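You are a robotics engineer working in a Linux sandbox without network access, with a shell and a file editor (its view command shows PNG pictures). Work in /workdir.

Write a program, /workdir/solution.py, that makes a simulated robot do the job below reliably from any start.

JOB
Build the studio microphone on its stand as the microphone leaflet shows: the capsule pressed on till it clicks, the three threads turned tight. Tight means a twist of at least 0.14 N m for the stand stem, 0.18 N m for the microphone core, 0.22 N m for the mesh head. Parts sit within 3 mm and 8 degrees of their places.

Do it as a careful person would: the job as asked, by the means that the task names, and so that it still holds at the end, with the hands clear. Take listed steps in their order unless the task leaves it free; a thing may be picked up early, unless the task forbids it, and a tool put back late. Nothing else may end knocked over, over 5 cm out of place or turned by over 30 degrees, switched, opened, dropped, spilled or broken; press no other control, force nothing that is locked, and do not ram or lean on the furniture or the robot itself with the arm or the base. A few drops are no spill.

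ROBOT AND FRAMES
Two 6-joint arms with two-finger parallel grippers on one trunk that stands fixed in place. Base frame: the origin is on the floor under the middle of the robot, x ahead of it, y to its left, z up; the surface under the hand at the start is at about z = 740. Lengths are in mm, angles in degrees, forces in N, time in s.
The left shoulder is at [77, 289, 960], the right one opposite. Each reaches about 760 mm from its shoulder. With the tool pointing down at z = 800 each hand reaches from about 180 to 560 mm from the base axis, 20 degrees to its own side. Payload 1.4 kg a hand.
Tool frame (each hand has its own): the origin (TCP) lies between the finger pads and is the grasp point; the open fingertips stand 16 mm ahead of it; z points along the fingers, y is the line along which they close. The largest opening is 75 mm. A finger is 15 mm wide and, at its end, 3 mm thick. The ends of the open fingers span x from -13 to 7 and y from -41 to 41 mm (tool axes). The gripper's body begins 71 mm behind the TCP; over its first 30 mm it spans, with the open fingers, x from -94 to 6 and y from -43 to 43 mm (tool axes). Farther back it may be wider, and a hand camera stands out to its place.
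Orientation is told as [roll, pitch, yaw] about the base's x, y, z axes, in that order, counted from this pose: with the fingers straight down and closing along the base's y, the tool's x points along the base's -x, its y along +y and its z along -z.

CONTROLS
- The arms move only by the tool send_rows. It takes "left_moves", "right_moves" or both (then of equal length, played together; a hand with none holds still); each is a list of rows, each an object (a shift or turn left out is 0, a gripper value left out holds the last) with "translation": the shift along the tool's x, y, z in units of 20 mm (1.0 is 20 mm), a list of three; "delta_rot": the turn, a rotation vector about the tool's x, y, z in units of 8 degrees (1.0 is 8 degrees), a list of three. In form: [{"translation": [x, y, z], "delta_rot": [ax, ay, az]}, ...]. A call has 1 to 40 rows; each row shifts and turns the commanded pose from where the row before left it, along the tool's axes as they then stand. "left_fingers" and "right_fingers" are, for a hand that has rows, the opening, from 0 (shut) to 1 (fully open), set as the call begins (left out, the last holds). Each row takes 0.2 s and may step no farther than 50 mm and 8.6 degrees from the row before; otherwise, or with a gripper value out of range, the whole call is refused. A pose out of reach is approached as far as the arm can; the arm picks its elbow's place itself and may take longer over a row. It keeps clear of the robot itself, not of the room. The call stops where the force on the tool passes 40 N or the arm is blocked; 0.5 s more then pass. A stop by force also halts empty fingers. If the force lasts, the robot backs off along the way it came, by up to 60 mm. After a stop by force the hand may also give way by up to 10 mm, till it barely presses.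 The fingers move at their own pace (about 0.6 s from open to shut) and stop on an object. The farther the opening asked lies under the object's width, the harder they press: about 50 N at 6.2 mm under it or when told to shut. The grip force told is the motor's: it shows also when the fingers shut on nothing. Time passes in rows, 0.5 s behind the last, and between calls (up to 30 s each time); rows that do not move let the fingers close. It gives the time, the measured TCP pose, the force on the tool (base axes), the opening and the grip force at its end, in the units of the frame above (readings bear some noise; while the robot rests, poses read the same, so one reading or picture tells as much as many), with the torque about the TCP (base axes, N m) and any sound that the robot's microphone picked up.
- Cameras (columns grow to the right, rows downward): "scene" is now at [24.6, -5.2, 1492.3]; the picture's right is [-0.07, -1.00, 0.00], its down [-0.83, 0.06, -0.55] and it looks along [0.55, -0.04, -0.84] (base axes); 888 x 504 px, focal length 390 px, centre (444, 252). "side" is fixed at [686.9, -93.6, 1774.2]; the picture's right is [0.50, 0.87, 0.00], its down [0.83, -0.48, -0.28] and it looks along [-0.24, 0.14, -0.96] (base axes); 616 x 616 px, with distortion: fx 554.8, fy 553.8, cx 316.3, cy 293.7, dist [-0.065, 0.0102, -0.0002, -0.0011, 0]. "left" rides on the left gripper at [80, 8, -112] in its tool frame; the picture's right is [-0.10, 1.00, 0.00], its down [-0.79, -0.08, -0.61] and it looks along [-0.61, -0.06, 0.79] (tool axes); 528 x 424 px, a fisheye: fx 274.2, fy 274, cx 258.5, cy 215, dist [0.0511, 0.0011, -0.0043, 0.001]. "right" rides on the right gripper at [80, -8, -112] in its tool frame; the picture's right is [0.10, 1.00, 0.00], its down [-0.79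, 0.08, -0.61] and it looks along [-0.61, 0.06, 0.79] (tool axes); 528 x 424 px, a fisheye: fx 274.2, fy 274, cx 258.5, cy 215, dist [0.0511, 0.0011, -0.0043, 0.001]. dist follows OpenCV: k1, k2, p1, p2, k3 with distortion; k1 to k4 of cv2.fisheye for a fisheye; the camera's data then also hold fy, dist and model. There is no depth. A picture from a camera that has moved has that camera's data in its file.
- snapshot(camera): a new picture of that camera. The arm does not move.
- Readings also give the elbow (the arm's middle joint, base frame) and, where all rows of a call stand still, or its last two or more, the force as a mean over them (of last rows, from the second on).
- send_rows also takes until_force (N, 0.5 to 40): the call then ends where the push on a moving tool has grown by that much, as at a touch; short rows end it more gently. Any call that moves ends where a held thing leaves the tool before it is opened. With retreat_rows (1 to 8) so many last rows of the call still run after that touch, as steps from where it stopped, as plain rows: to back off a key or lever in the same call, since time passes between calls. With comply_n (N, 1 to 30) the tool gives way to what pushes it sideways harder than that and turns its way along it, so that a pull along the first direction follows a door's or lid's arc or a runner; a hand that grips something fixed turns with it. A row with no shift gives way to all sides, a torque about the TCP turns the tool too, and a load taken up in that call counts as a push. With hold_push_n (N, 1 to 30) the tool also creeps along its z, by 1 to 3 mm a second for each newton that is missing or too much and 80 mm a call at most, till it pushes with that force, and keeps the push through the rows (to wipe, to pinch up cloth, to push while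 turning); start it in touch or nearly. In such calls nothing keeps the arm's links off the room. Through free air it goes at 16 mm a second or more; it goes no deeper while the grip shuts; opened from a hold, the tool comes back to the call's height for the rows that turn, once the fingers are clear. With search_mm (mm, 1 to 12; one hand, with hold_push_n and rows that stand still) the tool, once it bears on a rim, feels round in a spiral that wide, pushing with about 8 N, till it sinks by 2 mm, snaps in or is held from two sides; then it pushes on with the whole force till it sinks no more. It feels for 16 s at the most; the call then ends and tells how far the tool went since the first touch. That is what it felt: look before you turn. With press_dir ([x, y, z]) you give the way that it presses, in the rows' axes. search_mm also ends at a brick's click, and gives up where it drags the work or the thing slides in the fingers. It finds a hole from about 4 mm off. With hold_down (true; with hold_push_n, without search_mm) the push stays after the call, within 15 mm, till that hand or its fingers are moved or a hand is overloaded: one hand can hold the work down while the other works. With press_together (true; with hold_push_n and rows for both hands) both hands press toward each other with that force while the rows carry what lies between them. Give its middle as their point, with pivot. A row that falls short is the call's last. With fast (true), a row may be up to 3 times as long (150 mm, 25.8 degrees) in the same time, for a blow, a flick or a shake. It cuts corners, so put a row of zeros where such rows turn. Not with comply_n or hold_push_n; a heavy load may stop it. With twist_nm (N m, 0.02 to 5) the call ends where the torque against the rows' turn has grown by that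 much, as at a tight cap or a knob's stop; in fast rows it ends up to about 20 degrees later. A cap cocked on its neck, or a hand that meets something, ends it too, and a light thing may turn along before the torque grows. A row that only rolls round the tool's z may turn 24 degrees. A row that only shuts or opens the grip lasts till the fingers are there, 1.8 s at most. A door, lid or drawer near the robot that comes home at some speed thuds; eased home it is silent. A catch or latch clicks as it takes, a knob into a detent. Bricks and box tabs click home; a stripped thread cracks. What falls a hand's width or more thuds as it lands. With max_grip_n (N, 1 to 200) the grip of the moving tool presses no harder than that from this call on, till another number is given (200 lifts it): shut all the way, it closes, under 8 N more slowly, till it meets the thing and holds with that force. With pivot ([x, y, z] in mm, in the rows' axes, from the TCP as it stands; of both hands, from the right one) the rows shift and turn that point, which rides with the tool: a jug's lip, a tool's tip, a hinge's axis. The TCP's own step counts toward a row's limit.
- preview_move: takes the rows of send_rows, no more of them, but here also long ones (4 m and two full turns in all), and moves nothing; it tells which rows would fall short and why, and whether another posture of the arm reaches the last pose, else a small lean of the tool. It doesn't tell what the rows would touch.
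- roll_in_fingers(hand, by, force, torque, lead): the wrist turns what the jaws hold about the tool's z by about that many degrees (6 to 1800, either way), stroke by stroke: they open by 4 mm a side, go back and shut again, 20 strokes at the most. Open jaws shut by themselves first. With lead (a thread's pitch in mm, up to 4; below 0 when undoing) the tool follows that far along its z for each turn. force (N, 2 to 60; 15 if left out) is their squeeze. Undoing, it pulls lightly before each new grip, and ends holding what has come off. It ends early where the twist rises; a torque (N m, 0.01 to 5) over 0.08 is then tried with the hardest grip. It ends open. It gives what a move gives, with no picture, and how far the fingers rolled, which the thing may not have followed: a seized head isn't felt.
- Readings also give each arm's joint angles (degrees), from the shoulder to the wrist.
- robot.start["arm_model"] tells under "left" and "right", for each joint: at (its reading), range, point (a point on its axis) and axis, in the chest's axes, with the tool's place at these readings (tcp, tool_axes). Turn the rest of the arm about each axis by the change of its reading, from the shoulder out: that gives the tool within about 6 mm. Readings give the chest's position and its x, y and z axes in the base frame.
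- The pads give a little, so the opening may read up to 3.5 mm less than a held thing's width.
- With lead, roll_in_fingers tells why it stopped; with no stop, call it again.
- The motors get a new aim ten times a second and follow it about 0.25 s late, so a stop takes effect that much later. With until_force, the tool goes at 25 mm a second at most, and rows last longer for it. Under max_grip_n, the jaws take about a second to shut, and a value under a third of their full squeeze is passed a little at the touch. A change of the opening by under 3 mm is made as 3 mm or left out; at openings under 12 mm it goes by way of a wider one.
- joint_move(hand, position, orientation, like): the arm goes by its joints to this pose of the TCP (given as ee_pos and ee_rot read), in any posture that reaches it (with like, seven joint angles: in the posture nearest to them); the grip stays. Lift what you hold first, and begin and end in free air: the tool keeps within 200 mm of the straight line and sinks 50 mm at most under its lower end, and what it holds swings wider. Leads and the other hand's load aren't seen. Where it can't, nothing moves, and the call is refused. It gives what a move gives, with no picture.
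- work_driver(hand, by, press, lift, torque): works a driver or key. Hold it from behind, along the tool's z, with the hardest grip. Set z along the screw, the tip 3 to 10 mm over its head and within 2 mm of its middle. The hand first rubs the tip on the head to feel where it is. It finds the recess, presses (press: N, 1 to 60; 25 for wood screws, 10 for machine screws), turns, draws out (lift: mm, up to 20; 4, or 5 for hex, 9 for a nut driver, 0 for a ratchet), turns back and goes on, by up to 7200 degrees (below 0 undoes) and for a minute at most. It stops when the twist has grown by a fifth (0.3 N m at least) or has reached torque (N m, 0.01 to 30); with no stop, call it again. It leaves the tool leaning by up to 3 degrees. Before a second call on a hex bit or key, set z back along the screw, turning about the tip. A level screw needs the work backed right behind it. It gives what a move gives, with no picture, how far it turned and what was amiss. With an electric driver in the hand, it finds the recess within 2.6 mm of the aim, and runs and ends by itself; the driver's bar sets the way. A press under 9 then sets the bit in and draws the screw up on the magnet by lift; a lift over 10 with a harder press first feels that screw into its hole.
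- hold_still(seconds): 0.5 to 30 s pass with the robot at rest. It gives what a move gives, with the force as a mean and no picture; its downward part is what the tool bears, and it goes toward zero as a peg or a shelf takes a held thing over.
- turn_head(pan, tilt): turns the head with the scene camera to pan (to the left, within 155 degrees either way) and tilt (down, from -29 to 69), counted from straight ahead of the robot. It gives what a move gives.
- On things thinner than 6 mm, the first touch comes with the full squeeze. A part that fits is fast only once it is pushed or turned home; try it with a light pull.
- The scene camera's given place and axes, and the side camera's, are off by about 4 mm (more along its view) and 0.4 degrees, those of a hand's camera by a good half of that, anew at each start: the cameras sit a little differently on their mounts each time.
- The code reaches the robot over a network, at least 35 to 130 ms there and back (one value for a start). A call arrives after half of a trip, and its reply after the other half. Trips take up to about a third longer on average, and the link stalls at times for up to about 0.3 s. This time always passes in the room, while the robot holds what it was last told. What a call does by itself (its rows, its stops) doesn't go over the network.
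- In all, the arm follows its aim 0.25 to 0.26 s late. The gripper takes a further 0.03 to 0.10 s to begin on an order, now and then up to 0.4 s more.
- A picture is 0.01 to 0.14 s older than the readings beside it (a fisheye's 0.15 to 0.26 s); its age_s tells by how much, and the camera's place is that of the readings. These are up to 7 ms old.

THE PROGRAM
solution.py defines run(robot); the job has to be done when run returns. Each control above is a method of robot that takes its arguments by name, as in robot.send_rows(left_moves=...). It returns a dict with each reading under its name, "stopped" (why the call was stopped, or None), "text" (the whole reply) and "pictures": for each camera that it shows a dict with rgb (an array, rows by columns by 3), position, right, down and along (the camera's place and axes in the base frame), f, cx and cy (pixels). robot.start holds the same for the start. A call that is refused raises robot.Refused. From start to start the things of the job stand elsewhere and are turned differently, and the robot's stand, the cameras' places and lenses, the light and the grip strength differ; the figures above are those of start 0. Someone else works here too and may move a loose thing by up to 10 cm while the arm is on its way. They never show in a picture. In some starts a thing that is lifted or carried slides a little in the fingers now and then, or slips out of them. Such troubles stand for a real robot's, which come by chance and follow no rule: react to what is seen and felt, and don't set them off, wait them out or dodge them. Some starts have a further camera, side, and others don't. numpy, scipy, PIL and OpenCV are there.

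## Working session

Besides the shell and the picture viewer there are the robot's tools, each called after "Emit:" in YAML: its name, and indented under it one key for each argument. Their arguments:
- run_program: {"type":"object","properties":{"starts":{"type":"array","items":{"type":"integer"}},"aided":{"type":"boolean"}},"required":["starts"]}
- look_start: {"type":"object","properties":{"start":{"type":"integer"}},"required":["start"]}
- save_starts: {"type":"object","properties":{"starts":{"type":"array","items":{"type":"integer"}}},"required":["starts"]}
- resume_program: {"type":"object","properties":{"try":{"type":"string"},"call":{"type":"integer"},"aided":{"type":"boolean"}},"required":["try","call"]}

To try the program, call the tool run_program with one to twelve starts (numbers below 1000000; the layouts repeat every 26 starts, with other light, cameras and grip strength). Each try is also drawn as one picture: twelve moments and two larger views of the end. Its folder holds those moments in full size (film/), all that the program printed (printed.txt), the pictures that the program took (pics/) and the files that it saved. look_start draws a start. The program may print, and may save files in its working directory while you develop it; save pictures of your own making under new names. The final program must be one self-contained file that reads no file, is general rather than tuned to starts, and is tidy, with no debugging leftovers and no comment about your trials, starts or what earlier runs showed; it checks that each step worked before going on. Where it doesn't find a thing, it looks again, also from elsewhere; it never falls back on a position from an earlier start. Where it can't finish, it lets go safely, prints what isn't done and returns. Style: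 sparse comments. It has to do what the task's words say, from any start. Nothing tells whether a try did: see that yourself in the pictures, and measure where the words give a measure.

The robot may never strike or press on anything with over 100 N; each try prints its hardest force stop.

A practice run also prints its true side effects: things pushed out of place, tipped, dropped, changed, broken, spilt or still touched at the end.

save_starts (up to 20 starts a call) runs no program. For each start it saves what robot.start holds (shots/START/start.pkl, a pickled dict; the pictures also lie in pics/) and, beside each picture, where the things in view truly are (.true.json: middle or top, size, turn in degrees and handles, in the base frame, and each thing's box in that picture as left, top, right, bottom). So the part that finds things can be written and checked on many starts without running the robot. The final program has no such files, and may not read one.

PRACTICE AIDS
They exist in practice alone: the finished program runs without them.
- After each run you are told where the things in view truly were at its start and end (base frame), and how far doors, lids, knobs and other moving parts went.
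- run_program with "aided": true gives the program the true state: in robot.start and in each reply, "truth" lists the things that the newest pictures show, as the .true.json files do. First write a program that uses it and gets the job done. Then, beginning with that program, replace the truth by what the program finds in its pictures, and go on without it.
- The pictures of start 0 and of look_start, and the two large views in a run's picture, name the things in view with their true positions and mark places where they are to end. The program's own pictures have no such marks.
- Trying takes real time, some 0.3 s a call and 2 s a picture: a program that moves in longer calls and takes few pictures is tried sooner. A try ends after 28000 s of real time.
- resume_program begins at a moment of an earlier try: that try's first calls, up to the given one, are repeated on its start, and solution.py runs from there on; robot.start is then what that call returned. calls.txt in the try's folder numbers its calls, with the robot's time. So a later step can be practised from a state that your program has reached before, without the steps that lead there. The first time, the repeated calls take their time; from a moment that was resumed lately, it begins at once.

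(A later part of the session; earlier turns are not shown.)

```bash
cd /workdir; cat src/30_parts.py src/35_room.py
```

```text
# ---------------------------------------------------------------- parts

# A cylinder (half: radius, half height) or a box (three half sizes), and the room to leave round it.
Solid = namedtuple("Solid", "T half pad")
# A stretch of wall to grip, with the turn about the part's axis that sets it square to the pads.
Band = namedtuple("Band", "radius low high spin", defaults=[0])

# Means and spreads of red over green, blue over green, brightness (logs, against the board) and graininess.
LOOKS = {
    "hole": [(0.32, -0.10, -1.2, 0.7), (0.07, 0.12, 0.7, 0.7)],
    "black": [(0.29, -0.02, -1.2, 0.8), (0.08, 0.11, 0.4, 0.55)],
    "metal": [(0.29, -0.06, -0.27, 0.7), (0.08, 0.08, 0.35, 0.65)],
    "mesh": [(0.29, -0.02, -0.27, 1.15), (0.06, 0.06, 0.33, 0.5)],
    "works": [(0.28, -0.06, -0.6, 0.9), (0.14, 0.2, 0.6, 0.7)],
    "red": [(1.42, -0.05, -0.6, 0.4), (0.25, 0.08, 0.42, 0.6)],
    "blue": [(-0.11, 0.46, -0.6, 0.6), (0.16, 0.15, 0.38, 0.7)],
    "beige": [(0.31, -0.10, 0.03, 0.05), (0.04, 0.05, 0.36, 0.4)],
    "gold": [(0.26, -0.75, -0.7, 0.6), (0.13, 0.45, 0.5, 0.6)],
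    "white": [(0.28, 0.0, 0.6, 0.3), (0.04, 0.06, 0.35, 0.7)]}


def box(T, low, high, pad=0):
    low, high = np.array(low, float), np.array(high, float)
    return Solid(T @ shift((low + high) / 2), (high - low) / 2, pad)


def corners(solid):
    if len(solid.half) == 3:
        return carry(solid.T, np.c_[tuple(grid(*[np.linspace(-h, h, 2 + int(h / 12)) for h in solid.half]))])
    rim = solid.half[0] * heading(np.arange(0, 360, 24.0))
    heights = np.linspace(-1, 1, 2 + int(solid.half[1] / 12)) * solid.half[1]
    return carry(solid.T, np.vstack([rim + z * Z for z in heights]))


class Round:
    """A turned shape. Its profile runs from the middle of the underside to that of the top, as (r, z, look)."""

    def __init__(self, *profile, T=pose()):
        points = np.array([(0, 0)] + [corner[:2] for corner in profile], float)
        self.T, self.sides = T, [(a, b, corner[2]) for a, b, corner in zip(points, points[1:], profile)]
        walls = [(a[0], a[1], b[1]) for a, b, _ in self.sides if a[0] == b[0]]
        runs = [list(run) for _, run in itertools.groupby(walls, lambda wall: wall[0])]
        self.bands = [Band(run[0][0], run[0][1], run[-1][2]) for run in runs]
        self.solids = [Solid(T @ shift([0, 0, (low + high) / 2]), (r, (high - low) / 2), 0) for r, low, high, _ in self.bands]

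    def surface(self, spacing):
        """Points on the surface, their normals scaled by area, and their looks."""
        rings = []
        for a, b, look in self.sides:
            rows = max(1, round(norm(b - a) / spacing))
            for k in range(rows if look else 0):
                (r, z), (dr, dz) = a + (b - a) * (k + 0.5) / rows, (b - a) / rows
                n = max(4, round(2 * np.pi * r / spacing))
                out = heading((np.arange(n) + k / 2) * 360 / n)
                rings.append((carry(self.T, r * out + z * Z), rotate(self.T, dz * out - dr * Z) * 2 * np.pi * r / n,
                              np.full(n, list(LOOKS).index(look))))
        return joined(rings)

    def outline(self, eye, spacing):
        """Points on the edges that face the eye, and the piece of edge that each stands for."""
        eye, edges = carry(inverse(self.T), [eye])[0], []
        for (a, b, _), (_, c, _) in zip(self.sides, self.sides[1:]):
            n = max(8, round(2 * np.pi * b[0] / spacing))
            out = heading(np.arange(n) * 360 / n)
            points = b[0] * out + b[1] * Z
            seen = np.any([dot(dz * out - dr * Z, eye - points) > 0 for dr, dz in (b - a, c - b)], 0)
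            edges.append((points[seen], np.cross(Z, out[seen]) * 2 * np.pi * b[0] / n))
        for r, low, high, _ in self.bands:
            for sign in (1, -1) if norm(eye[:2]) > r else ():
                out = r * heading(bearing(eye) + sign * np.degrees(np.arccos(r / norm(eye[:2]))))
                edges.append(polyline([out + low * Z, out + high * Z], spacing))
        points, pieces = joined(edges)
        return carry(self.T, points), rotate(self.T, pieces)


class Block:
    """A box, with the same methods as a turned shape."""

    def __init__(self, low, high, look):
        self.ends, self.look = np.array([low, high], float), list(LOOKS).index(look)
        self.solids = [box(pose(), low, high)]

    def surface(self, spacing):
        size, faces = self.ends[1] - self.ends[0], []
        for axis, end in itertools.product(range(3), (0, 1)):
            shares = [[end] if k == axis else (np.arange(n) + 0.5) / n for k, n in enumerate(np.ceil(size / spacing))]
            points = self.ends[0] + np.c_[tuple(grid(*shares))] * size
            normal = (2 * end - 1) * np.eye(3)[axis] * size.prod() / size[axis] / len(points)
            faces.append((points, np.tile(normal, (len(points), 1)), np.full(len(points), self.look)))
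        return joined(faces)

    def outline(self, eye, spacing):
        facing, edges = np.array([eye < self.ends[0], eye > self.ends[1]]), []
        for axis, i, j in itertools.product(range(3), (0, 1), (0, 1)):
            if facing[i, axis - 1] or facing[j, axis - 2]:
                ends = self.ends.copy()
                ends[:, axis - 1], ends[:, axis - 2] = self.ends[i, axis - 1], self.ends[j, axis - 2]
                edges.append(polyline(ends, spacing))
        return joined(edges)


class Part:
    """A part of the job; pose is where it is believed to lie, None while that is unknown or it is held.

    seat is its place on the stand's base. It has to be lined up at entry and passes what stands there at over;
    it comes to rest at play, from where it is screwed or pressed down. All three are heights over the seat.
    """

    def __init__(self, name, shapes, seat=(0, 0, 0), entry=0, over=0, play=0, squeeze=30, bands=None, either_way=False,
                 spins=np.arange(0, 360, 10.0)):
        self.name, self.shapes, self.seat = name, shapes, shift(seat)
        self.entry, self.over, self.play = entry, max(entry, over), play
        self.squeeze, self.either_way, self.spins = squeeze, either_way, spins
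        self.bands = bands or [band for band in shapes[0].bands if band.radius > 10]
        self.points = np.vstack([corners(solid) for solid in self.solids(pose())])
        self.radius, self.height = norm(self.points[:, :2]).max(), self.points[:, 2].max()
        self.size = np.hypot(self.radius, self.height / 2)
        self.hull = np.vstack([self.points, joined([shape.surface(4) for shape in shapes])[0]])
        self.skin = joined([shape.surface(np.sqrt(self.radius * min(self.height, 50)) / 5) for shape in shapes])
        self.pose, self.doubt, self.held, self.fitted = None, 0, False, False

    def outline(self, eye, spacing):
        return joined([shape.outline(eye, spacing) for shape in self.shapes])

    def solids(self, T=None, pad=0):
        T = self.pose if T is None else T
        return [Solid(T @ solid.T, solid.half, pad) for shape in self.shapes for solid in shape.solids]

    def middle(self, T=None):
        T = self.pose if T is None else T
        return T[..., :3, 3] + T[..., :3, 2] * self.height / 2

    def around(self, middle, axis):
        return axis_pose(middle - unit(axis) * self.height / 2, axis)

    def flipped(self, T):
        return T @ swing(self.height / 2 * Z, X, 180)

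    def lowest(self, T):
        """Height of the lowest point under the poses T."""
        lows = []
        for place, half, _ in self.solids(T):
            up = np.abs(place[..., 2, :3])
            up = up if len(half) == 3 else np.stack([norm(up[..., :2]), up[..., 2]], -1)
            lows.append(place[..., 2, 3] - up @ half)
        return np.min(lows, 0)

    def rest(self, T, board):
        """The poses T (n, 4, 4), raised or lowered till the part touches the ground."""
        local = inverse(board) @ T
        beyond, _, above, below = relief(self.middle(local)[:, :2])
        lift = np.where(beyond < 0, above, below) - self.lowest(local)
        edge = np.abs(beyond) < self.size
        points = carry(local[edge], self.hull)
        lift[edge] = (level(points) - points[..., 2]).max(1)
        return shift(np.outer(lift, Z)) @ T


def make_parts():
    """The stand's base, then the other parts in the leaflet's order."""
    return [
        Part("stand base", [Round((72, 0, "black"), (72, 14, "black"), (19, 14, "black"), (12, 22, "black"),
                                  (4.6, 22, "black"), (4.6, 33, "metal"), (0, 33, "metal")),
                            Block([-63, -13, 14], [-45, 13, 30], "metal"), Block([-56.7, -5.7, 29.9], [-51.3, 5.7, 30], "hole")]),
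        Part("stand stem", [Round((5, 0, "hole"), (12, 0, "metal"), (12, 42, "metal"), (4.5, 42, "metal"),
                                  (4.5, 62, "metal"), (0, 62, "metal"))], (0, 0, 22), entry=11, play=5),
        Part("rubber damper", [Round((4.8, 0, None), (16.8, 0, "red"), (16.8, 10, "red"), (4.8, 10, "red"), (0, 10, None))],
             (0, 0, 64), entry=20, squeeze=12, either_way=True),
        Part("microphone core", [Round((5.5, 0, "hole"), (21.8, 0, "black"), (21.8, 18, "black"), (17.5, 18, "black"),
                                       (17.5, 68, "works"), (17.5, 82, "metal"), (2.7, 82, "metal"), (2.7, 91, "gold"),
                                       (0, 91, "gold"))], (0, 0, 74.5), entry=9.5, play=4),
        Part("sleeve", [Round((18.2, 0, "hole"), (22, 0, "beige"), (22, 48, "beige"), (18.2, 48, "beige"), (0, 48, "hole"))],
             (0, 0, 92.5), entry=64, over=73, squeeze=20, either_way=True),
        Part("trim ring", [Round((18.4, 0, None), (22.8, 0, "blue"), (22.8, 9, "blue"), (18.4, 9, "blue"), (0, 9, None))],
             (0, 0, 140.5), entry=16, over=25, squeeze=20, either_way=True),
        Part("capsule", [Round((2.7, 0, "hole"), (12.5, 0, "gold"), (12.5, 19.7, "gold"), (9.8, 20, "gold"), (0, 20, "white"))],
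             (0, 0, 157), entry=8.5, play=1.5),
        Part("mesh head", [Round((18.5, 0, "hole"), (22.5, 0, "metal"), (22.5, 11.7, "metal"), (22.5, 45, "mesh"),
                                 (20.2, 46, "metal"), (0, 46, "mesh"))], (0, 0, 149), entry=7.5, over=28, play=5, squeeze=25),
        Part("pop shield", [Block([-2, -5, 0], [2, 5, 18], "metal"), Block([-3.5, -6, 18], [3.5, 6, 127], "black"),
                            Round((36.3, 0, "black"), (36.3, 8, "black"), (0, 8, "black"), T=pose(about(Y, 90), [-4, 0, 162.7]))],
             (-54, 0, 14), entry=16, spins=np.zeros(1),
             bands=[Band(3.5 if spin % 180 else 6, 45, 120, spin) for spin in range(0, 360, 90)])]


# ---------------------------------------------------------------- keeping clear

# Through a finger: z, the pad's back edge in x (its front edge is at PAD_FRONT), the thickness.
FINGER = np.array([[14.7, -8, 3.2], [7, -13.5, 4.2], [-1.5, -22, 5.5], [-14, -31, 8.3], [-26, -40, 13.3],
                   [-43, -65, 20], [-60, -90, 26]])
PAD_FRONT = 7.0
# The room between each open pad and the part.
MARGIN = 6.5


def hand_balls(opening):
    """The hand as balls (x, y, z, radius) in the tool's frame."""
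    balls = []
    for z, back, thickness in FINGER:
        r = thickness / 2
        count = 2 + int((PAD_FRONT - back - thickness) / max(8, 1.4 * r))
        balls += [(x, sign * (opening / 2 + r), z, r)
                  for x in np.linspace(back + r, PAD_FRONT - r, count) for sign in (1, -1)]
    balls += [(x, y, -87, 17) for x in (-80, -56, -32, -8) for y in (-30, 0, 30)]
    balls += [(-44, 0, -125, 42), (-44, 0, -166, 45), (15, 0, -125, 12), (40, 0, -124, 12), (62, 0, -122, 14),
              (85, 0, -119, 26)]
    return np.array(balls, float)


def hand_pieces(opening):
    """Corner points of the two fingers and the body, in the tool's frame."""
    finger = np.array([(x, opening / 2 + y, z) for z, back, thickness in FINGER
                       for x in (back, PAD_FRONT) for y in (0, thickness)])
    body = np.c_[tuple(grid(np.linspace(-94, 8, 4), np.linspace(-50, 50, 5), np.array([-56.0, -100, -160])))]
    return finger, finger * [1, -1, 1], body


def gaps(points, solid):
    """Signed distances of points from a solid."""
    q = np.abs((points - solid.T[:3, 3]) @ solid.T[:3, :3])
    if len(solid.half) == 2:
        q = np.stack([np.hypot(q[..., 0], q[..., 1]), q[..., 2]], -1)
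    q = q - solid.half
    return norm(np.maximum(q, 0)) + np.minimum(q.max(-1), 0) - solid.pad


def clearance(centres, radii, solids, enough=40.0):
    """The least gap of each set of balls (n, m, 3) to the solids, up to enough."""
    least = np.full(len(centres), enough)
    middle = (centres.max(1) + centres.min(1)) / 2
    size = (norm(centres - middle[:, None]) + radii).max(1)
    for solid in solids:
        near = gaps(middle, solid) - size < least
        if near.any():
            least[near] = np.minimum(least[near], (gaps(centres[near], solid) - radii).min(1))
    return least


def rod(a, b, radius):
    return Solid(axis_pose((a + b) / 2, b - a), (radius, norm(b - a) / 2 + 0.7 * radius), 14)


def floors(board):
    return [box(board, [-900, -1500, -300], [900, 1500, TABLE_Z - BOARD_Z]), box(board, [*-BOARD_HALF, -50], [*BOARD_HALF, 0])]


def fixtures(board):
    """The board's peg and the shield's holder."""
    return [box(board, [-65, 135, -5], [-55, 145, 8], 2), box(board, HOLDER - [9, 13, 5], HOLDER + [9, 13, 16], 2)]


def keep_out(board):
    """The space that the robot's own stand and other people's things take up round the work place."""
    return [box(pose(), [-400, -470, 0], [185, 470, 895], 10),
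            box(board, [340, -1500, -50], [900, 1500, 280], 5), box(board, [-125, -1500, -50], [125, -335, 32], 3),
            box(board, [125, -1500, -50], [900, -335, 65], 3), box(board, [-900, 640, -50], [900, 1500, 150], 5)]
```

```bash
cd /workdir; cat src/37_sight.py
```

```text
# ---------------------------------------------------------------- finding parts

# Where parts may lie, in the board's frame.
AREA_LOW, AREA_HIGH = np.array([-190.0, -340]), np.array([300.0, 600])
PLAIN_EDGE = 0.25
# Scores from which a find counts at all, and from which it needs no second view.
FAINT, CLEAR = 45, 130
Find = namedtuple("Find", "part pose score edges colour seen")


def hidden(points, eye, solids):
    """Which points the solids hide from the eye."""
    steps = np.r_[1, 2.5, 5, 8, np.arange(12, 60, 6), np.arange(60, 300, 8)]
    rays = points[:, None] + np.minimum(steps, norm(eye - points)[:, None])[..., None] * unit(eye - points)[:, None]
    return clearance(rays, np.zeros(len(steps)), [solid._replace(pad=0) for solid in solids], 0.0) < -0.3


def colours_of(view):
    """Each pixel's colour in the terms of LOOKS."""
    log = view.log - view.white
    raw = np.log(view.rgb.mean(-1) + 14)
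    grain = cv2.medianBlur(cv2.GaussianBlur(np.abs(raw - cv2.medianBlur(raw, 5)), (0, 0), 1.2), 3)
    return np.dstack([log[..., 0] - log[..., 1], log[..., 2] - log[..., 1], log.mean(-1),
                      np.log(grain + 0.02) - np.log(np.median(grain) + 0.02)])


def weigh_looks(view, board, solids):
    """Notes in the view, for each pixel and look, how much likelier its colour is with that look than on the ground."""
    colours, uv = colours_of(view), view.pixel_grid()
    width, count = np.array([0.035, 0.05, 0.2, 0.4]), np.array([64, 48, 18, 7])
    cells = np.clip((colours - [-0.5, -1.5, -2.2, -0.6]) / width, 0, count - 1).astype(int)
    cells = np.ravel_multi_index(tuple(np.moveaxis(cells, -1, 0)), count)
    top, low, high = (carry(inverse(board), view.ground(uv, z))[..., :2] for z in (BOARD_Z, TABLE_Z, BOARD_Z + STAND_HEIGHT))
    far = norm(low - carry(inverse(board), [view.eye])[0, :2]) ** 2 + (view.eye[2] - TABLE_Z) ** 2
    blur = 1 + norm(view.eye - board[:3, 3]) / view.focal[0]
    stand = np.minimum(norm(top - STAND[:2]), norm(high - STAND[:2])) < STAND_RADIUS + blur
    green = (np.abs(top) < BOARD_HALF - blur).all(-1)
    rim = ~green & ((np.abs(top) < BOARD_HALF + blur).all(-1) | (np.abs(low) < BOARD_HALF + blur).all(-1))
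    table = ~green & ~rim & ((low > AREA_LOW) & (low < AREA_HIGH)).all(-1)
    known = view.covered.copy()
    for solid in solids:
        if len(solid.half) == 3 or solid.half[0] < STAND_RADIUS:
            view.shade(known, corners(solid), 1)
    free, ground, rest = view.inside(uv, 1) & (known == 0), np.zeros(cells.shape), ~(green | rim | table)
    far[rest] = 1
    for zone, reach in ((green & ~stand, ~table), (table, ~green), (rim, 0.4 * rim), (stand, 4.0 * stand), (rest, rest)):
        tally = np.bincount(cells[zone & free], far[zone & free], count.prod()) / (far[zone & free].sum() + 1)
        density = gaussian_filter(tally.reshape(count), 0.7, truncate=3).ravel() / width.prod()
        ground = np.maximum(ground, reach * density[cells])
    own = np.stack([(0.375 / np.array(spread) / (1 + ((colours - mean) / spread) ** 2 / 4) ** 2.5).prod(-1)
                    for mean, spread in LOOKS.values()], -1)
    odds = np.log(0.12 + 0.88 * own / (0.2 * ground + 0.1 * own.max(-1) + 0.003)[..., None])
    view.odds = np.float32(odds * free[..., None])


def edge_match(edges, uv, along):
    """How well the picture's edges run along these directions at the pixels uv."""
    x, y = np.moveaxis(unit(along), -1, 0)
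    found = sample(edges, uv)
    return found[..., 0] * (y * y - x * x) - found[..., 1] * 2 * x * y


def colour_match(view, uv, looks):
    columns, rows = np.moveaxis(np.clip(uv + 0.5, 0, np.array(view.green.shape[::-1]) - 1).astype(int), -1, 0)
    return view.odds[rows, columns, looks]


def colour_weight(view, point):
    """What a square mm of colour counts against a mm of edge; edges blur first with distance."""
    return 0.005 + 0.022 * norm(point - view.eye) / view.focal[0]


def showing(part, eye, spacing):
    """Outline points, their pieces and lengths, then skin points, their looks and areas, that show to the eye."""
    points, pieces = part.outline(eye, spacing)
    free = ~hidden(points, eye, part.solids(pose()))
    skin, normals, looks = part.skin
    areas = dot(normals, unit(eye - skin))
    bare = (areas > 0) & ~hidden(skin, eye, part.solids(pose()))
    return ((points[free], pieces[free], norm(np.cross(pieces, unit(eye - points)))[free]),
            (skin[bare], looks[bare], areas[bare]))


class Likeness:
    """How well poses of a part near T suit a view."""

    def __init__(self, view, part, T, solids, focus=None):
        self.view, self.balance = view, colour_weight(view, part.middle(T))
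        spacing = max(1.5, 2.5 * norm(part.middle(T) - view.eye) / view.focal[0], part.radius / 10)
        outline, skin = showing(part, carry(inverse(T), [view.eye])[0], spacing)
        whole = outline[2].sum()
        (self.points, pieces, self.lengths), (self.skin, self.looks, self.areas) = (
            [values[view.inside(view.pixels(world), 3) & ~hidden(world, view.eye, solids)] for values in group]
            for group in (outline, skin) for world in [carry(T, group[0])])
        self.seen, world = self.lengths.sum() / whole, carry(T, self.points)
        self.along = view.pixels(world + 0.1 * rotate(T, pieces)) - view.pixels(world)
        if focus is not None:
            self.lengths = self.lengths / (1 + (norm(world - focus) / 40) ** 2)

    def edges(self, poses):
        return edge_match(self.view.edges, self.view.pixels(carry(poses, self.points)), self.along) @ self.lengths

    def colour(self, poses):
        return colour_match(self.view, self.view.pixels(carry(poses, self.skin)), self.looks) @ self.areas

    def __call__(self, poses):
        return self.edges(poses) - PLAIN_EDGE * self.lengths.sum() + self.balance * self.colour(poses)


def climb(score_near, place, x, spread, rounds=9, count=120):
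    """Finds the best pose by drawing ever closer samples round x. place turns parameters into poses."""
    draw, shape = np.random.default_rng(0), np.diag(np.square(spread, dtype=float))
    for k in range(rounds):
        if k % 3 == 0:
            score = score_near(place(x[None])[0])
        trials = np.vstack([x, draw.multivariate_normal(x, shape, count)])
        best = trials[np.argsort(-score(place(trials)))[:count // 8]]
        weights = np.linspace(1, 0.1, len(best)) ** 2
        shape = 0.25 * shape + 0.75 * np.einsum("n,ni,nj->ij", weights, best - x, best - x) / weights.sum()
        x = weights @ best / weights.sum()
    return place(x[None])[0]


def judge(views, part, T, solids):
    terms = [Likeness(view, part, T, solids) for view in views]
    score, edges, colour, length, area = np.sum(
        [[term(T), term.edges(T), term.colour(T), term.lengths.sum(), term.areas.sum()] for term in terms], 0)
    return Find(part, T, score, edges / (length + 1), colour / (area + 1), max(term.seen for term in terms))


def fit_resting(views, part, T, board, solids, reach, rounds=9, count=96):
    """The part's resting pose near T that suits the views best."""
    def score_near(T):
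        terms = [Likeness(view, part, T, solids) for view in views]
        return lambda poses: sum(term(poses) for term in terms)

    middle, axis = part.middle(T), T[:3, 2]
    leaning = abs(relief(carry(inverse(board), middle[None])[0, :2])[0]) < part.size
    upright = abs(axis[2]) > 0.6
    if upright and not leaning:
        axis, turns = Z * np.sign(axis[2]), [0, 0]
    elif upright:
        turns = [2.5 * reach, 2.5 * reach]
    else:
        turns = [2 * reach, 2.5 * reach if leaning else 1.5]
    pivots = np.array([X, Y] if upright else [Z, unit(np.cross(Z, axis))])

    def place(x):
        return part.rest(part.around(middle + x[:, :2] @ [X, Y], rotate(turn(x[:, 2:] @ pivots), axis)), board)

    return judge(views, part, climb(score_near, place, np.zeros(4), [reach, reach] + turns, rounds, count), solids)


def fit_free(views, part, T, side, solids, spread, far):
    """The pose near T that suits the views best.

    Its six parameters are shifts along and turns about side, the line across that, and the part's axis.
    spread is how much each of them is in doubt, and far holds other values of them that are worth a try.
    """
    axis = T[:3, 2]
    across = unit(np.cross(axis, side))
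    frame = pose(np.c_[np.cross(across, axis), across, axis], part.middle(T))

    def place(x):
        return frame @ pose(turn(x[:, 3:]), x[:, :3]) @ inverse(frame) @ T

    def score_near(near):
        def score(poses):
            x = step_between(pose(), inverse(frame) @ poses @ inverse(T) @ frame)
            return sum(term(poses) for term in terms) - 2 * np.log1p((x / (spread + 1e-3)) ** 2).sum(-1)

        terms = [Likeness(view, part, near, solids) for view in views]
        return score

    starts, merit = [np.zeros(6)], score_near(T)(place(far))
    for _ in range(3):
        starts.append(far[merit.argmax()])
        merit[norm((far - starts[-1]) / [3, 3, 3, 8, 8, 8]) < 1] = -np.inf
    poses = [climb(score_near, place, x, np.minimum(spread, [1.2, 1.2, 1.2, 3, 3, 3])) for x in starts]
    return judge(views, part, max(poses, key=lambda found: score_near(found)(found)), solids)


def anchor(view, parts, solids, focus):
    """Shifts the camera across its sight till the view suits the parts' edges near focus. Gives the shift."""
    steps = np.c_[tuple(grid(*[np.arange(-4, 4.1, 0.2)] * 2))] @ axis_pose(focus, focus - view.eye)[:3, :2].T
    score = -2 * np.log1p(dot(steps, steps) / 2)
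    for part in parts:
        others = [solid for other in parts if other is not part for solid in other.solids()]
        score = score + Likeness(view, part, part.pose, solids + others, focus).edges(shift(-steps) @ part.pose)
    view.T = shift(steps[score.argmax()]) @ view.T
    return steps[score.argmax()]


@cache
def sketches(part):
    """Evenly spread samples of what shows of a round part, and their weight, for each 10 degrees off its axis."""
    def thin(group, count):
        sums = np.cumsum(group[2])
        keep = np.searchsorted(sums, (np.arange(count) + 0.5) / count * sums[-1])
        return group[0][keep] - part.height / 2 * Z, group[1][keep], sums[-1] / count

    views = [showing(part, 300 * about(Y, angle)[:, 2] + part.height / 2 * Z, 1.5) for angle in np.arange(0.1, 181, 10)]
    columns = map(np.array, zip(*[thin(outline, 40) + thin(skin, 16) for outline, skin in views]))
    return [np.float32(values) if values.dtype == float else values for values in columns]


def rough_scores(view, edges, part, middles, axes):
    """A quick likeness for many places of a round part's middle, each with its axis."""
    sight, uv = view.eye - middles, view.pixels(middles)
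    aside = unit(np.cross(axes, sight) + 1e-6)
    frames = np.stack([np.cross(aside, axes), aside, axes], 1)
    spans = np.float32(np.dstack([view.pixels(middles[:, None] + frames) - uv[:, None],
                                  frames @ (sight / dot(sight, sight)[:, None])[..., None]]))
    rows = np.round(angle_between(axes, unit(sight)) / 10).astype(int)
    points, pieces, length, skin, looks, area = (values[rows] for values in sketches(part))
    points, skin = (np.float32(uv[:, None]) + q[..., :2] / (1 - q[..., 2:]) for q in (points @ spans, skin @ spans))
    lines, colours = edge_match(edges, points, pieces @ spans[..., :2]), colour_match(view, skin, looks)
    return (1.6 * lines - PLAIN_EDGE).sum(1) * length + colour_weight(view, middles) * colours.sum(1) * area


def likely_spots(view, part, board, solids, within):
    """The spots (x, y in the board's frame) where the view shows most of the part's colours and most edges."""
    spots = np.c_[tuple(grid(*[np.arange(a, b, 4) for a, b in zip(AREA_LOW, AREA_HIGH)]))]
    centres = carry(board, np.c_[spots, level(spots) + min(part.radius, part.height / 2)])
    near = norm(centres - part.middle()) < within if within else norm(centres - view.eye) < view.range
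    at = np.flatnonzero(near & view.inside(view.pixels(centres)))
    at = at[clearance(centres[at, None], np.zeros(1), solids) > 2]
    own = view.odds[..., np.unique(part.skin[2])].max(-1) + 2 * np.minimum(norm(view.edges), 1)
    out = np.vstack([np.zeros(3), heading(np.arange(0, 360, 45.0)) * 0.8 * part.radius])
    merit = sample(cv2.GaussianBlur(own, (0, 0), 1.5), view.pixels(centres[at, None] + out)).mean(1)
    return spots[at[np.argsort(-merit)[:1500]]]


def ways_to_lie(part, spots):
    """Middles and axes, in the board's frame, of the part at these spots: level, or tipped over the board's edge."""
    ways = heading(np.arange(0, 180 if part.either_way else 360, 10.0 if part.height > 70 else 15.0))
    axes = np.vstack([Z, -Z, ways if part.height > part.radius else ways[:0]])
    spots, axes = np.repeat(spots, len(axes), 0), np.tile(axes, (len(spots), 1))
    beyond, out, above, below = relief(spots)
    extent = np.where(axes[:, 2] == 0, np.abs(dot(axes, out)) * part.height / 2, part.radius)
    tips = (beyond > -4) & (beyond < extent)
    angle = np.degrees(np.arcsin((above - below) / np.maximum(beyond + extent, 18)))
    axes = np.vstack([axes, rotate(turn(np.cross(Z, out[tips]) * angle[tips, None]), axes[tips])])
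    floor = np.r_[np.where(beyond < 0, above, below), below[tips]]
    return np.c_[np.vstack([spots, spots[tips]]), floor - part.lowest(part.around(np.zeros(3), axes))], axes


def propose(view, part, board, solids, within):
    """Rough poses at which the view suits the part."""
    spots, found = likely_spots(view, part, board, solids, within), []
    if not len(spots):
        return found
    middles, axes = ways_to_lie(part, spots)
    middles, axes = carry(board, middles), axes @ board[:3, :3].T
    edges = cv2.GaussianBlur(view.edges, (0, 0), 1.3 * view.focal[0] / np.percentile(norm(middles - view.eye), 20))
    scores = np.concatenate([rough_scores(view, edges, part, middles[k:k + 4000], axes[k:k + 4000])
                             for k in range(0, len(axes), 4000)])
    while len(found) < (10 if part.height > part.radius else 4) and scores.max() > 0:
        middle, axis = middles[scores.argmax()], axes[scores.argmax()]
        near = norm(middles - middle) < part.size / 2 + 4
        scores[near] *= np.where(axes[near] @ axis > 0.85, 0, 0.85)
        along = part.around(middle + np.outer(np.arange(-16, 17, 2), unit(view.eye - middle)), axis)
        found.append(along[np.abs(part.rest(along, board) - along)[:, 2, 3].argmin()])
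    return found


def clashes(part, T, solids):
    inner = part.middle(T) + 0.75 * (carry(T, part.hull) - part.middle(T))
    return clearance(inner[None], np.zeros(1), [solid._replace(pad=0) for solid in solids])[0] < -1


def candidates(view, part, board, solids, within=None):
    """The few poses of the part that suit the view best: anywhere, or within this distance of its believed place."""
    def fit(starts, *effort):
        finds = [fit_resting([view], part, T, board, solids, *effort) for T in starts]
        return sorted((find for find in finds if not clashes(part, find.pose, solids)), key=lambda find: -find.score)

    starts = propose(view, part, board, solids, within) + [part.pose] * bool(within)
    starts = [find.pose for find in fit(starts, 2.5, 3, 96)[:5]]
    if starts and not part.either_way:
        body = max(part.bands, key=lambda band: band.high - band.low)
        starts.append(starts[0] @ swing((body.low + body.high) / 2 * Z, X, 180))
    return fit(starts, 1.3, 6, 64)


def blanked(view, solids):
    """A copy of the view in which these solids give no evidence."""
    view, taken = copy(view), np.zeros_like(view.covered)
    for solid in solids:
        view.shade(taken, corners(solid), 2)
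    view.odds, view.edges = (np.where(taken[..., None], 0, values) for values in (view.odds, view.edges))
    return view


def search(view, parts, board, solids):
    """Where the parts show in the view. Each place goes to the part that explains it best."""
    pending, chosen = {part: candidates(view, part, board, solids) for part in parts}, []
    while any(pending.values()):
        best = max((finds[0] for finds in pending.values() if finds), key=lambda find: find.score)
        part = best.part
        if best.score < FAINT:
            break
        if judge([view], part, best.pose, solids).score < 0.75 * best.score or clashes(part, best.pose, solids):
            pending[part] = candidates(view, part, board, solids)
        else:
            chosen.append(pending.pop(part)[0])
            view, solids = blanked(view, part.solids(best.pose)), solids + part.solids(best.pose)
    return chosen


class Layout:
    """What is known of the board and the things on it, and the pictures taken since anything was moved."""

    def __init__(self, board):
        self.board, self.views = board, []
        self.base, *self.parts = make_parts()
        self.shield = self.parts[-1]
        self.base.pose, self.base.fitted, self.base.doubt = board @ shift(STAND), True, 1.5
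        self.shield.pose, self.shield.doubt = board @ shift(HOLDER), 5

    def loose(self):
        return [part for part in self.parts[:-1] if not part.fitted and not part.held]

    def stack(self):
        return [part for part in [self.base] + self.parts if part.fitted]

    def seat(self, part, height=0.0):
        return self.base.pose @ part.seat @ shift(height * Z)

    def move_stack(self, motion):
        for part in self.stack():
            part.pose = motion @ part.pose

    def solids(self, *without):
        """The fixtures and all parts but the given ones."""
        parts = [part for part in [self.base] + self.parts if part.pose is not None and part not in without]
        return fixtures(self.board) + [solid for part in parts for solid in part.solids(pad=part.doubt)]

    def note(self, view):
        weigh_looks(view, self.board, self.solids(*self.loose()) + view.screens)
        self.views = self.views[:1] + self.views[1:][-7:] + [view]

    def survey(self, view):
        """Places all loose parts by one picture from the head."""
        self.views = []
        self.note(view)
        for find in search(view, self.loose(), self.board, self.solids(*self.loose()) + view.screens):
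            if find.score > CLEAR:
                find.part.pose, find.part.doubt = find.pose, 4

    def showing(self, part, T, count):
        """The nearest views that show the part at T."""
        views = [view for view in self.views if norm(part.middle(T) - view.eye) < view.range
                 and Likeness(view, part, T, self.solids(part)).seen > 0.5]
        return views[:1] + sorted(views[1:], key=lambda view: norm(part.middle(T) - view.eye))[:count - 1]

    def refit(self, part, T, reach):
        views = self.showing(part, T, 4)
        return fit_resting(views, part, T, self.board, self.solids(part), reach, 6, 64) if views else Find(part, T, 0, 0, 0, 0)

    def seek(self, part, shunned):
        """Places the part where the views agree on it best, away from the shunned solids."""
        others = [solid for other in self.loose() if other is not part and other.pose is not None for solid in other.solids()]
        views, solids = self.views, self.solids(part) + shunned
        self.views = [blanked(view, others) for view in views]
        finds = [self.refit(part, find.pose, 2) for view in self.views
                 for find in candidates(view, part, self.board, solids + view.screens)[:3]]
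        self.views, best = views, max(finds, key=lambda find: find.score, default=None)
        part.pose, part.doubt = best.pose if best and best.score > FAINT else None, 4

    def confirm(self, part, view):
        """Refines the part's pose and its neighbours' by a close view. False where the part isn't there."""
        self.note(view)
        solids = self.solids(part) + view.screens
        finds = candidates(view, part, self.board, solids, 25)
        if not finds:
            return False
        best = max((self.refit(part, T, 1.3) for T in [part.pose] + [find.pose for find in finds[:3]]),
                   key=lambda find: find.score)
        here = fit_resting([view], part, best.pose, self.board, solids, 0.8, 3, 64)
        if here.score < 0.5 * finds[0].score:
            best = here = finds[0]
        if here.edges < 0.45 or here.colour < -1.1:
            return False
        turned = part.either_way and dot(best.pose[:3, 2], part.pose[:3, 2]) < 0
        part.pose, part.doubt = part.flipped(best.pose) if turned else best.pose, 0
        for other in self.loose():
            if other is not part and other.pose is not None and norm(other.middle() - part.middle()) < 150:
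                find = self.refit(other, other.pose, 2)
                other.pose, other.doubt = find.pose, 1 if find.edges > 0.5 else 4
        return True
```

```bash
cd /workdir; cat src/10_geometry.py src/20_camera.py
```

```text
"""Builds the studio microphone on its stand.

Lengths are in mm, angles in degrees, poses are 4x4 matrices in the base frame. Every round part
has its origin in the middle of its underside and z along its axis.
"""
import itertools
from collections import namedtuple
from contextlib import suppress
from copy import copy
from functools import cache, cached_property

import cv2
import numpy as np
from scipy.ndimage import gaussian_filter
from scipy.sparse.csgraph import dijkstra
from scipy.spatial.transform import Rotation

X, Y, Z = np.eye(3)
TOOL_DOWN = np.diag([-1.0, 1.0, -1.0])


class Trouble(Exception):
    """A step did not work out."""


# ---------------------------------------------------------------- geometry

def norm(v):
    return np.linalg.norm(v, axis=-1)


def unit(v):
    return v / (norm(v)[..., None] + 1e-12)


def dot(a, b):
    return (a * b).sum(-1)


def angle_between(a, b):
    return np.degrees(np.arccos(np.clip(dot(a, b), -1, 1)))


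def turn(vector):
    """Rotation matrices for rotation vectors in degrees."""
    v = np.radians(vector)
    return Rotation.from_rotvec(v.reshape(-1, 3)).as_matrix().reshape(v.shape + (3,))


def about(axis, angle):
    return turn(np.multiply.outer(angle, axis))


def turn_vector(R):
    return np.degrees(Rotation.from_matrix(R).as_rotvec())


def heading(angle):
    return about(Z, angle)[..., 0]


def bearing(v):
    return np.degrees(np.arctan2(v[..., 1], v[..., 0]))


def pose(R=np.eye(3), p=(0, 0, 0)):
    T = np.zeros(np.broadcast_shapes(np.shape(R)[:-2], np.shape(p)[:-1]) + (4, 4))
    T[..., :3, :3], T[..., :3, 3], T[..., 3, 3] = R, p, 1
    return T


def shift(p):
    return pose(p=p)


def rotate(R, v):
    return (R[..., :3, :3] @ np.asarray(v, float)[..., None])[..., 0]


def inverse(T):
    R = np.swapaxes(T[..., :3, :3], -1, -2)
    return pose(R, -rotate(R, T[..., :3, 3]))


def carry(T, points):
    """Points (n, 3) under the poses T (..., 4, 4)."""
    return np.asarray(points) @ np.swapaxes(T[..., :3, :3], -1, -2) + T[..., None, :3, 3]


def nudge(T, step):
    """Shift by step[:3] and turn by step[3:] about the pose's own origin, in the outer axes."""
    return pose(turn(step[..., 3:]) @ T[..., :3, :3], T[..., :3, 3] + step[..., :3])


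def step_between(A, B):
    R = B[..., :3, :3] @ np.swapaxes(A[..., :3, :3], -1, -2)
    return np.concatenate([B[..., :3, 3] - A[..., :3, 3], turn_vector(R)], -1)


def swing(point, axis, angle):
    """The motion that turns the world about a line."""
    return shift(point) @ pose(about(axis, angle)) @ shift(-np.asarray(point))


def axis_pose(origin, axis):
    """A pose with z along axis."""
    z = unit(np.asarray(axis, float))
    x = unit(np.cross(np.where(np.abs(z[..., 2:]) > 0.9, Y, Z), z))
    return pose(np.stack([x, np.cross(z, x), z], -1), origin)


def aim(yaw, pitch, roll=0.0):
    """Tool axes: fingers pitched from straight down toward the heading yaw, rolled about themselves."""
    return about(Z, yaw) @ about(Y, -np.asarray(pitch, float)) @ TOOL_DOWN @ about(Z, roll)


def straight(A, B, mm=10.0, degrees=4.0):
    """Poses from A (left out) to B along a line."""
    step = step_between(A, B)
    n = int(np.ceil(max(norm(step[:3]) / mm, norm(step[3:]) / degrees, 1e-6)))
    return nudge(A, np.outer(np.arange(1, n + 1) / n, step))


def grid(*values):
    return [g.ravel() for g in np.meshgrid(*values, indexing="ij")]


def joined(pieces):
    return tuple(map(np.concatenate, zip(*pieces)))


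def robust_fit(residuals, x, steps, prior, sigma, weight=1.0, rounds=3):
    """Gauss-Newton with outliers weighed down; residuals takes a batch of parameter vectors."""
    for _ in range(rounds):
        r = residuals(np.vstack([x, x + np.diag(steps)]))
        J, r = ((r[1:] - r[0]) / steps[:, None]).T, r[0]
        w = weight / (sigma * (1 + (r / (2 * sigma)) ** 2)) ** 2
        info = J.T @ (J * w[:, None]) + prior
        x = x - np.linalg.solve(info, J.T @ (w * r) + prior @ x)
    return x, info


# ---------------------------------------------------------------- kinematics

class Chain:
    """One arm. Its six joints are counted from the pose with the upper arm upright and the tool down."""

    UPPER, FORE, WRIST, TOOL = 264.0, np.array([245.0, 0, 60]), 73.95, np.array([44.0, 0, 166.3])
    LIMITS = np.array([[-140, 140], [-88, 118], [-88, 85], [-178, -2], [-88, 88], [-118, 118]], float)

    def __init__(self, start, side):
        points = np.array(start["arm_model"][side]["point"]) + start["chest position"]
        self.root = np.r_[points[0, :2], points[1, 2]]
        self.neck = norm(points[1] - self.root)

    def links(self, q):
        """Shoulder, elbow, fourth joint, wrist centre, and the tool's pose."""
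        base = about(Z, q[..., 0])
        upper, fore, wrist = (base @ about(Y, q[..., 1:k].sum(-1)) for k in (2, 3, 4))
        shoulder = self.root + self.neck * base[..., 0]
        elbow = shoulder + self.UPPER * upper[..., 2]
        fourth = elbow + fore @ self.FORE
        centre = fourth - self.WRIST * wrist[..., 2]
        R = wrist @ about(X, q[..., 4]) @ about(Z, q[..., 5]) @ TOOL_DOWN
        return shoulder, elbow, fourth, centre, pose(R, centre + R @ self.TOOL)

    def tool(self, q):
        return self.links(q)[4]

    def motor(self, q):
        """The far end of the motor that stands out from the wrist centre."""
        return self.links(q)[3] + rotate(about(Z, q[..., 0]) @ about(Y, q[..., 1:4].sum(-1)), [72, 0, 3])

    def joints(self, T):
        """Joint angles for the poses T; not a number where the arm is too short."""
        R = T[..., :3, :3]
        w = T[..., :3, 3] - R @ self.TOOL - self.root
        yaw = bearing(w)
        M = about(Z, -yaw) @ R @ TOOL_DOWN
        pitch = np.arctan2(M[..., 0, 2], M[..., 2, 2])
        r = norm(w[..., :2]) - self.neck + self.WRIST * np.sin(pitch)
        h = w[..., 2] + self.WRIST * np.cos(pitch)
        d, a, b = np.hypot(r, h), self.UPPER, norm(self.FORE)
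        with np.errstate(invalid="ignore"):
            upper = np.arctan2(r, h) - np.arccos((a * a + d * d - b * b) / (2 * a * d))
            bend = np.pi / 2 - np.arccos((a * a + b * b - d * d) / (2 * a * b))
        fore = bend + np.arctan2(self.FORE[2], self.FORE[0])
        return np.degrees(np.stack([np.radians(yaw), upper, fore, pitch - upper - fore,
                                    -np.arcsin(np.clip(M[..., 1, 2], -1, 1)),
                                    np.arctan2(M[..., 1, 0], M[..., 1, 1])], -1))

    def room(self, q):
        """Degrees left to the nearest joint limit or to the stretched elbow."""
        room = np.minimum(q - self.LIMITS[:, 0], self.LIMITS[:, 1] - q).min(-1)
        return np.nan_to_num(np.minimum(room, (q[..., 2] + 68) / 2), nan=-90)

    def jacobian(self, q):
        """Tool motion (mm, degrees) per degree of each joint."""
        return step_between(self.tool(q), self.tool(q + 0.01 * np.eye(6))).T / 0.01

    def gravity(self, q):
        """Rough torques (N m) of the arm's weight on its joints."""
        shoulder, elbow, fourth, centre, T = self.links(q)
        hand = T[..., :3, 3] + rotate(T, [-30, 0, -110])
        out = heading(q[..., 0])
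        side = np.cross(Z, out)
        on_fourth = 9 * (hand - fourth)
        on_elbow = 9 * (hand - elbow) + 10 * (fourth - elbow)
        on_shoulder = on_elbow + 30 * (elbow - shoulder)
        roll = -9 * dot(hand - centre, side) * np.cos(np.radians(q[..., 1:4].sum(-1)))
        return np.stack([dot(on_shoulder, out), dot(on_elbow, out), dot(on_fourth, out), roll], -1) / 1000


# ---------------------------------------------------------------- cameras

def sample(image, uv):
    flat = np.asarray(uv, np.float32).reshape(-1, 2)
    n = len(flat)
    rows = np.resize(flat, (max(1, -(-n // 1024)) * 1024, 2)).reshape(-1, 1024, 2)
    out = cv2.remap(image, rows, None, cv2.INTER_LINEAR, borderMode=cv2.BORDER_REPLICATE)
    return out.reshape((-1,) + image.shape[2:])[:n].reshape(uv.shape[:-1] + image.shape[2:])


class View:
    """A picture with its lens and the pose T of its camera (x right, y down, z along)."""

    def __init__(self, picture):
        self.rgb = picture["rgb"].astype(np.float32)
        axes = np.array([picture["right"], picture["down"], picture["along"]]).T
        self.T = pose(Rotation.from_matrix(axes).as_matrix(), picture["position"])
        self.focal = np.array([picture["f"], picture.get("fy", picture["f"])])
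        self.centre = np.array([picture["cx"], picture["cy"]]) - 0.5
        self.fisheye = list(picture["dist"]) if picture.get("model") == "fisheye" else None
        self.log = np.log(cv2.GaussianBlur(self.rgb, (0, 0), 0.8) + 6)
        self.green = self.log[..., 1] - self.log[..., 0]
        self.bright = self.log.mean(-1)
        self.covered = np.zeros(self.green.shape, np.uint8)
        self.range, self.screens, self.white = 520 if self.fisheye else 1300, [], None

    @cached_property
    def edges(self):
        """How sharply an edge stands out at each pixel, as a vector at twice the angle of its slope."""
        image = cv2.GaussianBlur(np.log(self.rgb + 25), (0, 0), 0.9)
        gy, gx = np.gradient(image - 0.65 * image.mean(-1, keepdims=True), axis=(0, 1))
        xx, yy, xy = dot(gx, gx), dot(gy, gy), dot(gx, gy)
        around = cv2.GaussianBlur(xx + yy, (0, 0), 3.5) + 2.5 * np.median(xx + yy)
        return np.dstack([xx - yy, 2 * xy]) / (around + 0.3 * (xx + yy))[..., None]

    @property
    def eye(self):
        return self.T[:3, 3]

    def _stretch(self, angle):
        k, a = self.fisheye, angle * angle
        return 1 + a * (k[0] + a * (k[1] + a * (k[2] + a * k[3])))

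    def lens(self, q):
        """Pixels of points given in the camera's axes."""
        if self.fisheye is None:
            return q[..., :2] / np.maximum(q[..., 2:], 1e-3) * self.focal + self.centre
        r = np.hypot(q[..., 0], q[..., 1]) + 1e-9
        angle = np.arctan2(r, q[..., 2])
        return q[..., :2] * (angle * self._stretch(angle) / r)[..., None] * self.focal + self.centre

    def pixels(self, points):
        return self.lens((points - self.eye) @ self.T[:3, :3])

    def rays(self, uv):
        xy = (uv - self.centre) / self.focal
        angle = r = norm(xy) + 1e-9
        if self.fisheye is None:
            angle = np.arctan(r)
        else:
            for _ in range(6):
                angle = r / self._stretch(angle)
        return np.concatenate([xy * (np.sin(angle) / r)[..., None], np.cos(angle)[..., None]], -1) @ self.T[:3, :3].T

    def ground(self, uv, z):
        d = self.rays(uv)
        return self.eye + d * ((z - self.eye[2]) / np.minimum(d[..., 2], -1e-3))[..., None]

    def pixel_grid(self):
        h, w = self.green.shape
        return np.stack(np.meshgrid(np.arange(w, dtype=float), np.arange(h, dtype=float)), -1)

    def inside(self, uv, border=5):
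        h, w = self.green.shape
        ok = (uv >= border).all(-1) & (uv[..., 0] < w - border) & (uv[..., 1] < h - border)
        ok &= sample(self.covered, uv) == 0
        return ok if self.fisheye is None else ok & (norm(uv - self.centre) < 305)

    def shade(self, mask, points, grow):
        """Marks in mask what a convex thing with these points covers."""
        points = points[dot(unit(points - self.eye), self.T[:3, 2]) > 0.2]
        if len(points) > 2:
            hull = cv2.convexHull(np.round(self.pixels(points)).astype(np.int32))
            cv2.fillConvexPoly(mask, hull, 255)
            cv2.polylines(mask, [hull], True, 255, 2 * grow + 1)

    def across(self, points, tangents, outward):
        """Pixels of edge points, with the picture's directions along and across each edge."""
        uv = self.pixels(points)
        along = unit(self.pixels(points + 0.1 * tangents) - uv)
        normal = along[:, ::-1] * [1, -1]
        return uv, along, normal * np.where(dot(normal, self.pixels(points + 0.1 * outward) - uv) < 0, -1, 1)[:, None]

    @staticmethod
    def profiles(image, uv, along, normal, offsets):
        line = uv[:, None] + offsets[:, None] * normal[:, None]
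        return sum(sample(image, line + k * along[:, None]) for k in (-1.5, 0, 1.5)) / 3

    def find_steps(self, image, floor, points, tangents, outward, reach):
        """Where image falls outward by most, from above floor, near each edge point."""
        uv, along, normal = self.across(points, tangents, outward)
        offsets = np.arange(-reach - 2, reach + 2.1, 0.5)
        level = self.profiles(image, uv, along, normal, offsets)
        fall = (level[:, :-8] - level[:, 8:]) * (level[:, :-8] > floor)
        uv = uv + offsets[4:-4][fall.argmax(1), None] * normal
        colour = self.profiles(self.rgb, uv, along, normal, np.arange(-3, 3.1, 0.25))
        first, last = colour[:, :3].mean(1)[:, None], colour[:, -3:].mean(1)[:, None]
        share = dot(colour - first, last - first) / (dot(last - first, last - first) + 1e-6)
        uv = uv + normal * np.clip(0.25 * (0.5 - np.clip(share, -0.2, 1.2))[:, 3:-3].sum(1), -2, 2)[:, None]
        return uv, normal, (fall.max(1) > 0.1) & self.inside(uv)

    def locate(self, outline, image, floor, covariance):
        """Refines the camera's pose on known edges, and with eight unknowns also the place of the loose ones.

        Gives the step, its covariance, which edge points were matched and which are loose.
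        """
        start, prior, step = self.T, np.linalg.inv(covariance), np.zeros(len(covariance))

        def project(points, loose, steps):
            slide = steps[..., 6:] @ np.eye(3)[:len(step) - 6]
            points = points + loose[:, None] * slide[..., None, :]
            return self.lens(carry(inverse(nudge(start, steps[..., :6])), points))

        points, _, _, loose = outline()
        seen = self.inside(self.pixels(points))
        if seen.sum() < 12:
            return step, covariance, np.zeros(len(points), bool), loose
        moved = project(points[seen], loose[seen], np.linalg.cholesky(covariance).T)
        doubt = np.percentile(np.sqrt(((moved - self.pixels(points[seen])) ** 2).sum((0, 2))), 70)
        for reach in [r for r in (32, 22, 14) if r < 3 * doubt] + [8, 5, 3, 3]:
            points, tangents, outward, loose = outline()
            slid = points + np.outer(loose, step[6:] @ np.eye(3)[:len(step) - 6])
            uv, normal, ok = self.find_steps(image, floor, slid, tangents, outward, reach)

            def misses(steps):
                return dot(project(points, loose, steps) - uv, normal)

            step, info = robust_fit(misses, step, np.full(len(step), 0.01), prior, max(0.3, reach / 5 - 0.3), 0.3 * ok)
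            self.T = nudge(start, step[:6])
        return step, np.linalg.inv(info), ok & (np.abs(misses(step)) < 0.8), loose


# ---------------------------------------------------------------- the work board

TABLE_Z, BOARD_Z = 740.0, 752.0
BOARD_HALF = np.array([135.0, 310.0])
# In the board's frame: the middle of the stand's base and of the shield's holder.
STAND, HOLDER = np.array([10.0, 0, 0]), np.array([70.0, -240, 0])
STAND_RADIUS, STAND_HEIGHT = 72.0, 14.0


def relief(xy):
    """The nearest step in the ground, at the board's rim or the stand's: how far beyond it these spots of the
    board's frame are, the way down it, and the levels above and below."""
    rim, out = np.abs(xy) - BOARD_HALF, xy - STAND[:2]
    stand = np.abs(norm(out) - STAND_RADIUS) < np.abs(rim.max(-1))
    way = np.where(stand[..., None], unit(out), np.eye(2)[rim.argmax(-1)] * np.sign(xy))
    return (np.where(stand, norm(out) - STAND_RADIUS, rim.max(-1)), way @ [X, Y], stand * STAND_HEIGHT,
            ~stand * (TABLE_Z - BOARD_Z))


def level(xy):
    on_board = (np.abs(xy[..., 0]) < BOARD_HALF[0]) & (np.abs(xy[..., 1]) < BOARD_HALF[1])
    on_stand = (xy[..., 0] - STAND[0]) ** 2 + (xy[..., 1] - STAND[1]) ** 2 < STAND_RADIUS ** 2
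    return on_stand * STAND_HEIGHT + ~on_board * (TABLE_Z - BOARD_Z)


def polyline(corners, spacing):
    """Points along a chain of corners, and the piece of line that each stands for."""
    pieces = []
    for a, b in zip(corners, corners[1:]):
        n = max(1, round(norm(b - a) / spacing))
        pieces.append((a + np.outer((np.arange(n) + 0.5) / n, b - a), np.tile((b - a) / n, (n, 1))))
    return joined(pieces)


def rectangle(half, spacing):
    signs = np.array([[1, 1, 0], [-1, 1, 0], [-1, -1, 0], [1, -1, 0], [1, 1, 0]])
    points, tangents = polyline(signs * np.r_[half, 0], spacing)
    return points, tangents, np.cross(tangents, Z)


def green_outline(board, base, eye):
    """The edges of the board's green top: its rim and, where its place is known, the stand base's outline."""
    points, tangents, outward = rectangle(BOARD_HALF, 8)
    edges = [(carry(board, points), rotate(board, tangents), rotate(board, outward), np.zeros(len(points), bool))]
    if base is not None:
        out = heading(np.arange(0, 360, 4.0))
        facing = dot(out, eye - base - 72 * out)
        for side, (r, z, fillet) in ((facing > 15, (67.5, 5.3, 5.3)), (facing < -15, (68.5, 10, 4.4))):
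            n = out[side]
            centres = base + r * n + z * Z
            bulge = unit((eye - centres)[:, 2:] * n - dot(eye - centres, n)[:, None] * Z)
            edges.append((centres + fillet * bulge, np.cross(Z, n), -bulge, np.ones(len(n), bool)))
    return joined(edges)


def board_colour(view, board):
    """The board's log colour in this picture, or None where too little of it shows."""
    x, y = grid(np.arange(-125, 126, 8.0), np.arange(-300, 301, 8.0))
    uv = view.pixels(carry(board, np.c_[x, y, 0 * x]))
    colours = sample(view.log, uv[view.inside(uv)])
    green = colours[:, 1] - colours[:, 0]
    if len(green) < 30 or np.percentile(green, 90) < 0.1:
        return None
    colours = colours[green > np.percentile(green, 90) - 0.08]
    return np.median(colours - colours.mean(1)[:, None], 0) + np.percentile(colours.mean(1), 65)


def locate_on_board(view, board, base, covariance):
    colour = board_colour(view, board)
    floor = np.inf if colour is None else colour[1] - colour[0] - 0.16
    return view.locate(lambda: green_outline(board, base, view.eye), view.green, floor, covariance)


def find_board(view):
    """The pose of the middle of the board's top in the head camera's picture, or None."""
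    place = view.ground(view.pixel_grid(), BOARD_Z)
    near = (np.abs(place[..., 0] - 500) < 350) & (np.abs(place[..., 1]) < 650)
    green = cv2.medianBlur(view.green, 5)
    mask = near & (green > np.percentile(green[near], 95) - 0.13)
    count, labels, stats, _ = cv2.connectedComponentsWithStats(
        cv2.morphologyEx(mask.astype(np.uint8), cv2.MORPH_OPEN, np.ones((3, 3))))
    if count < 2:
        return None
    top = place[labels == 1 + stats[1:, cv2.CC_STAT_AREA].argmax()]
    middle, size, yaw = cv2.minAreaRect(top[:, :2].astype(np.float32))
    if np.abs(np.sort(size) - 2 * BOARD_HALF).max() > 45:
        return None
    yaw = (yaw + (90 if size[0] > size[1] else 0) + 90) % 180 - 90
    board = pose(about(Z, yaw), [*middle, BOARD_Z])
    told = view.T
    if locate_on_board(view, board, None, np.diag([8, 8, 5, 0.4, 0.4, 1.0]) ** 2)[2].sum() < 90:
        return None
    seen = told @ inverse(view.T) @ board
    flat = pose(about(Z, bearing(seen[:3, 0])), [*seen[:2, 3], BOARD_Z])
    view.T = flat @ inverse(board) @ view.T
    return flat
```

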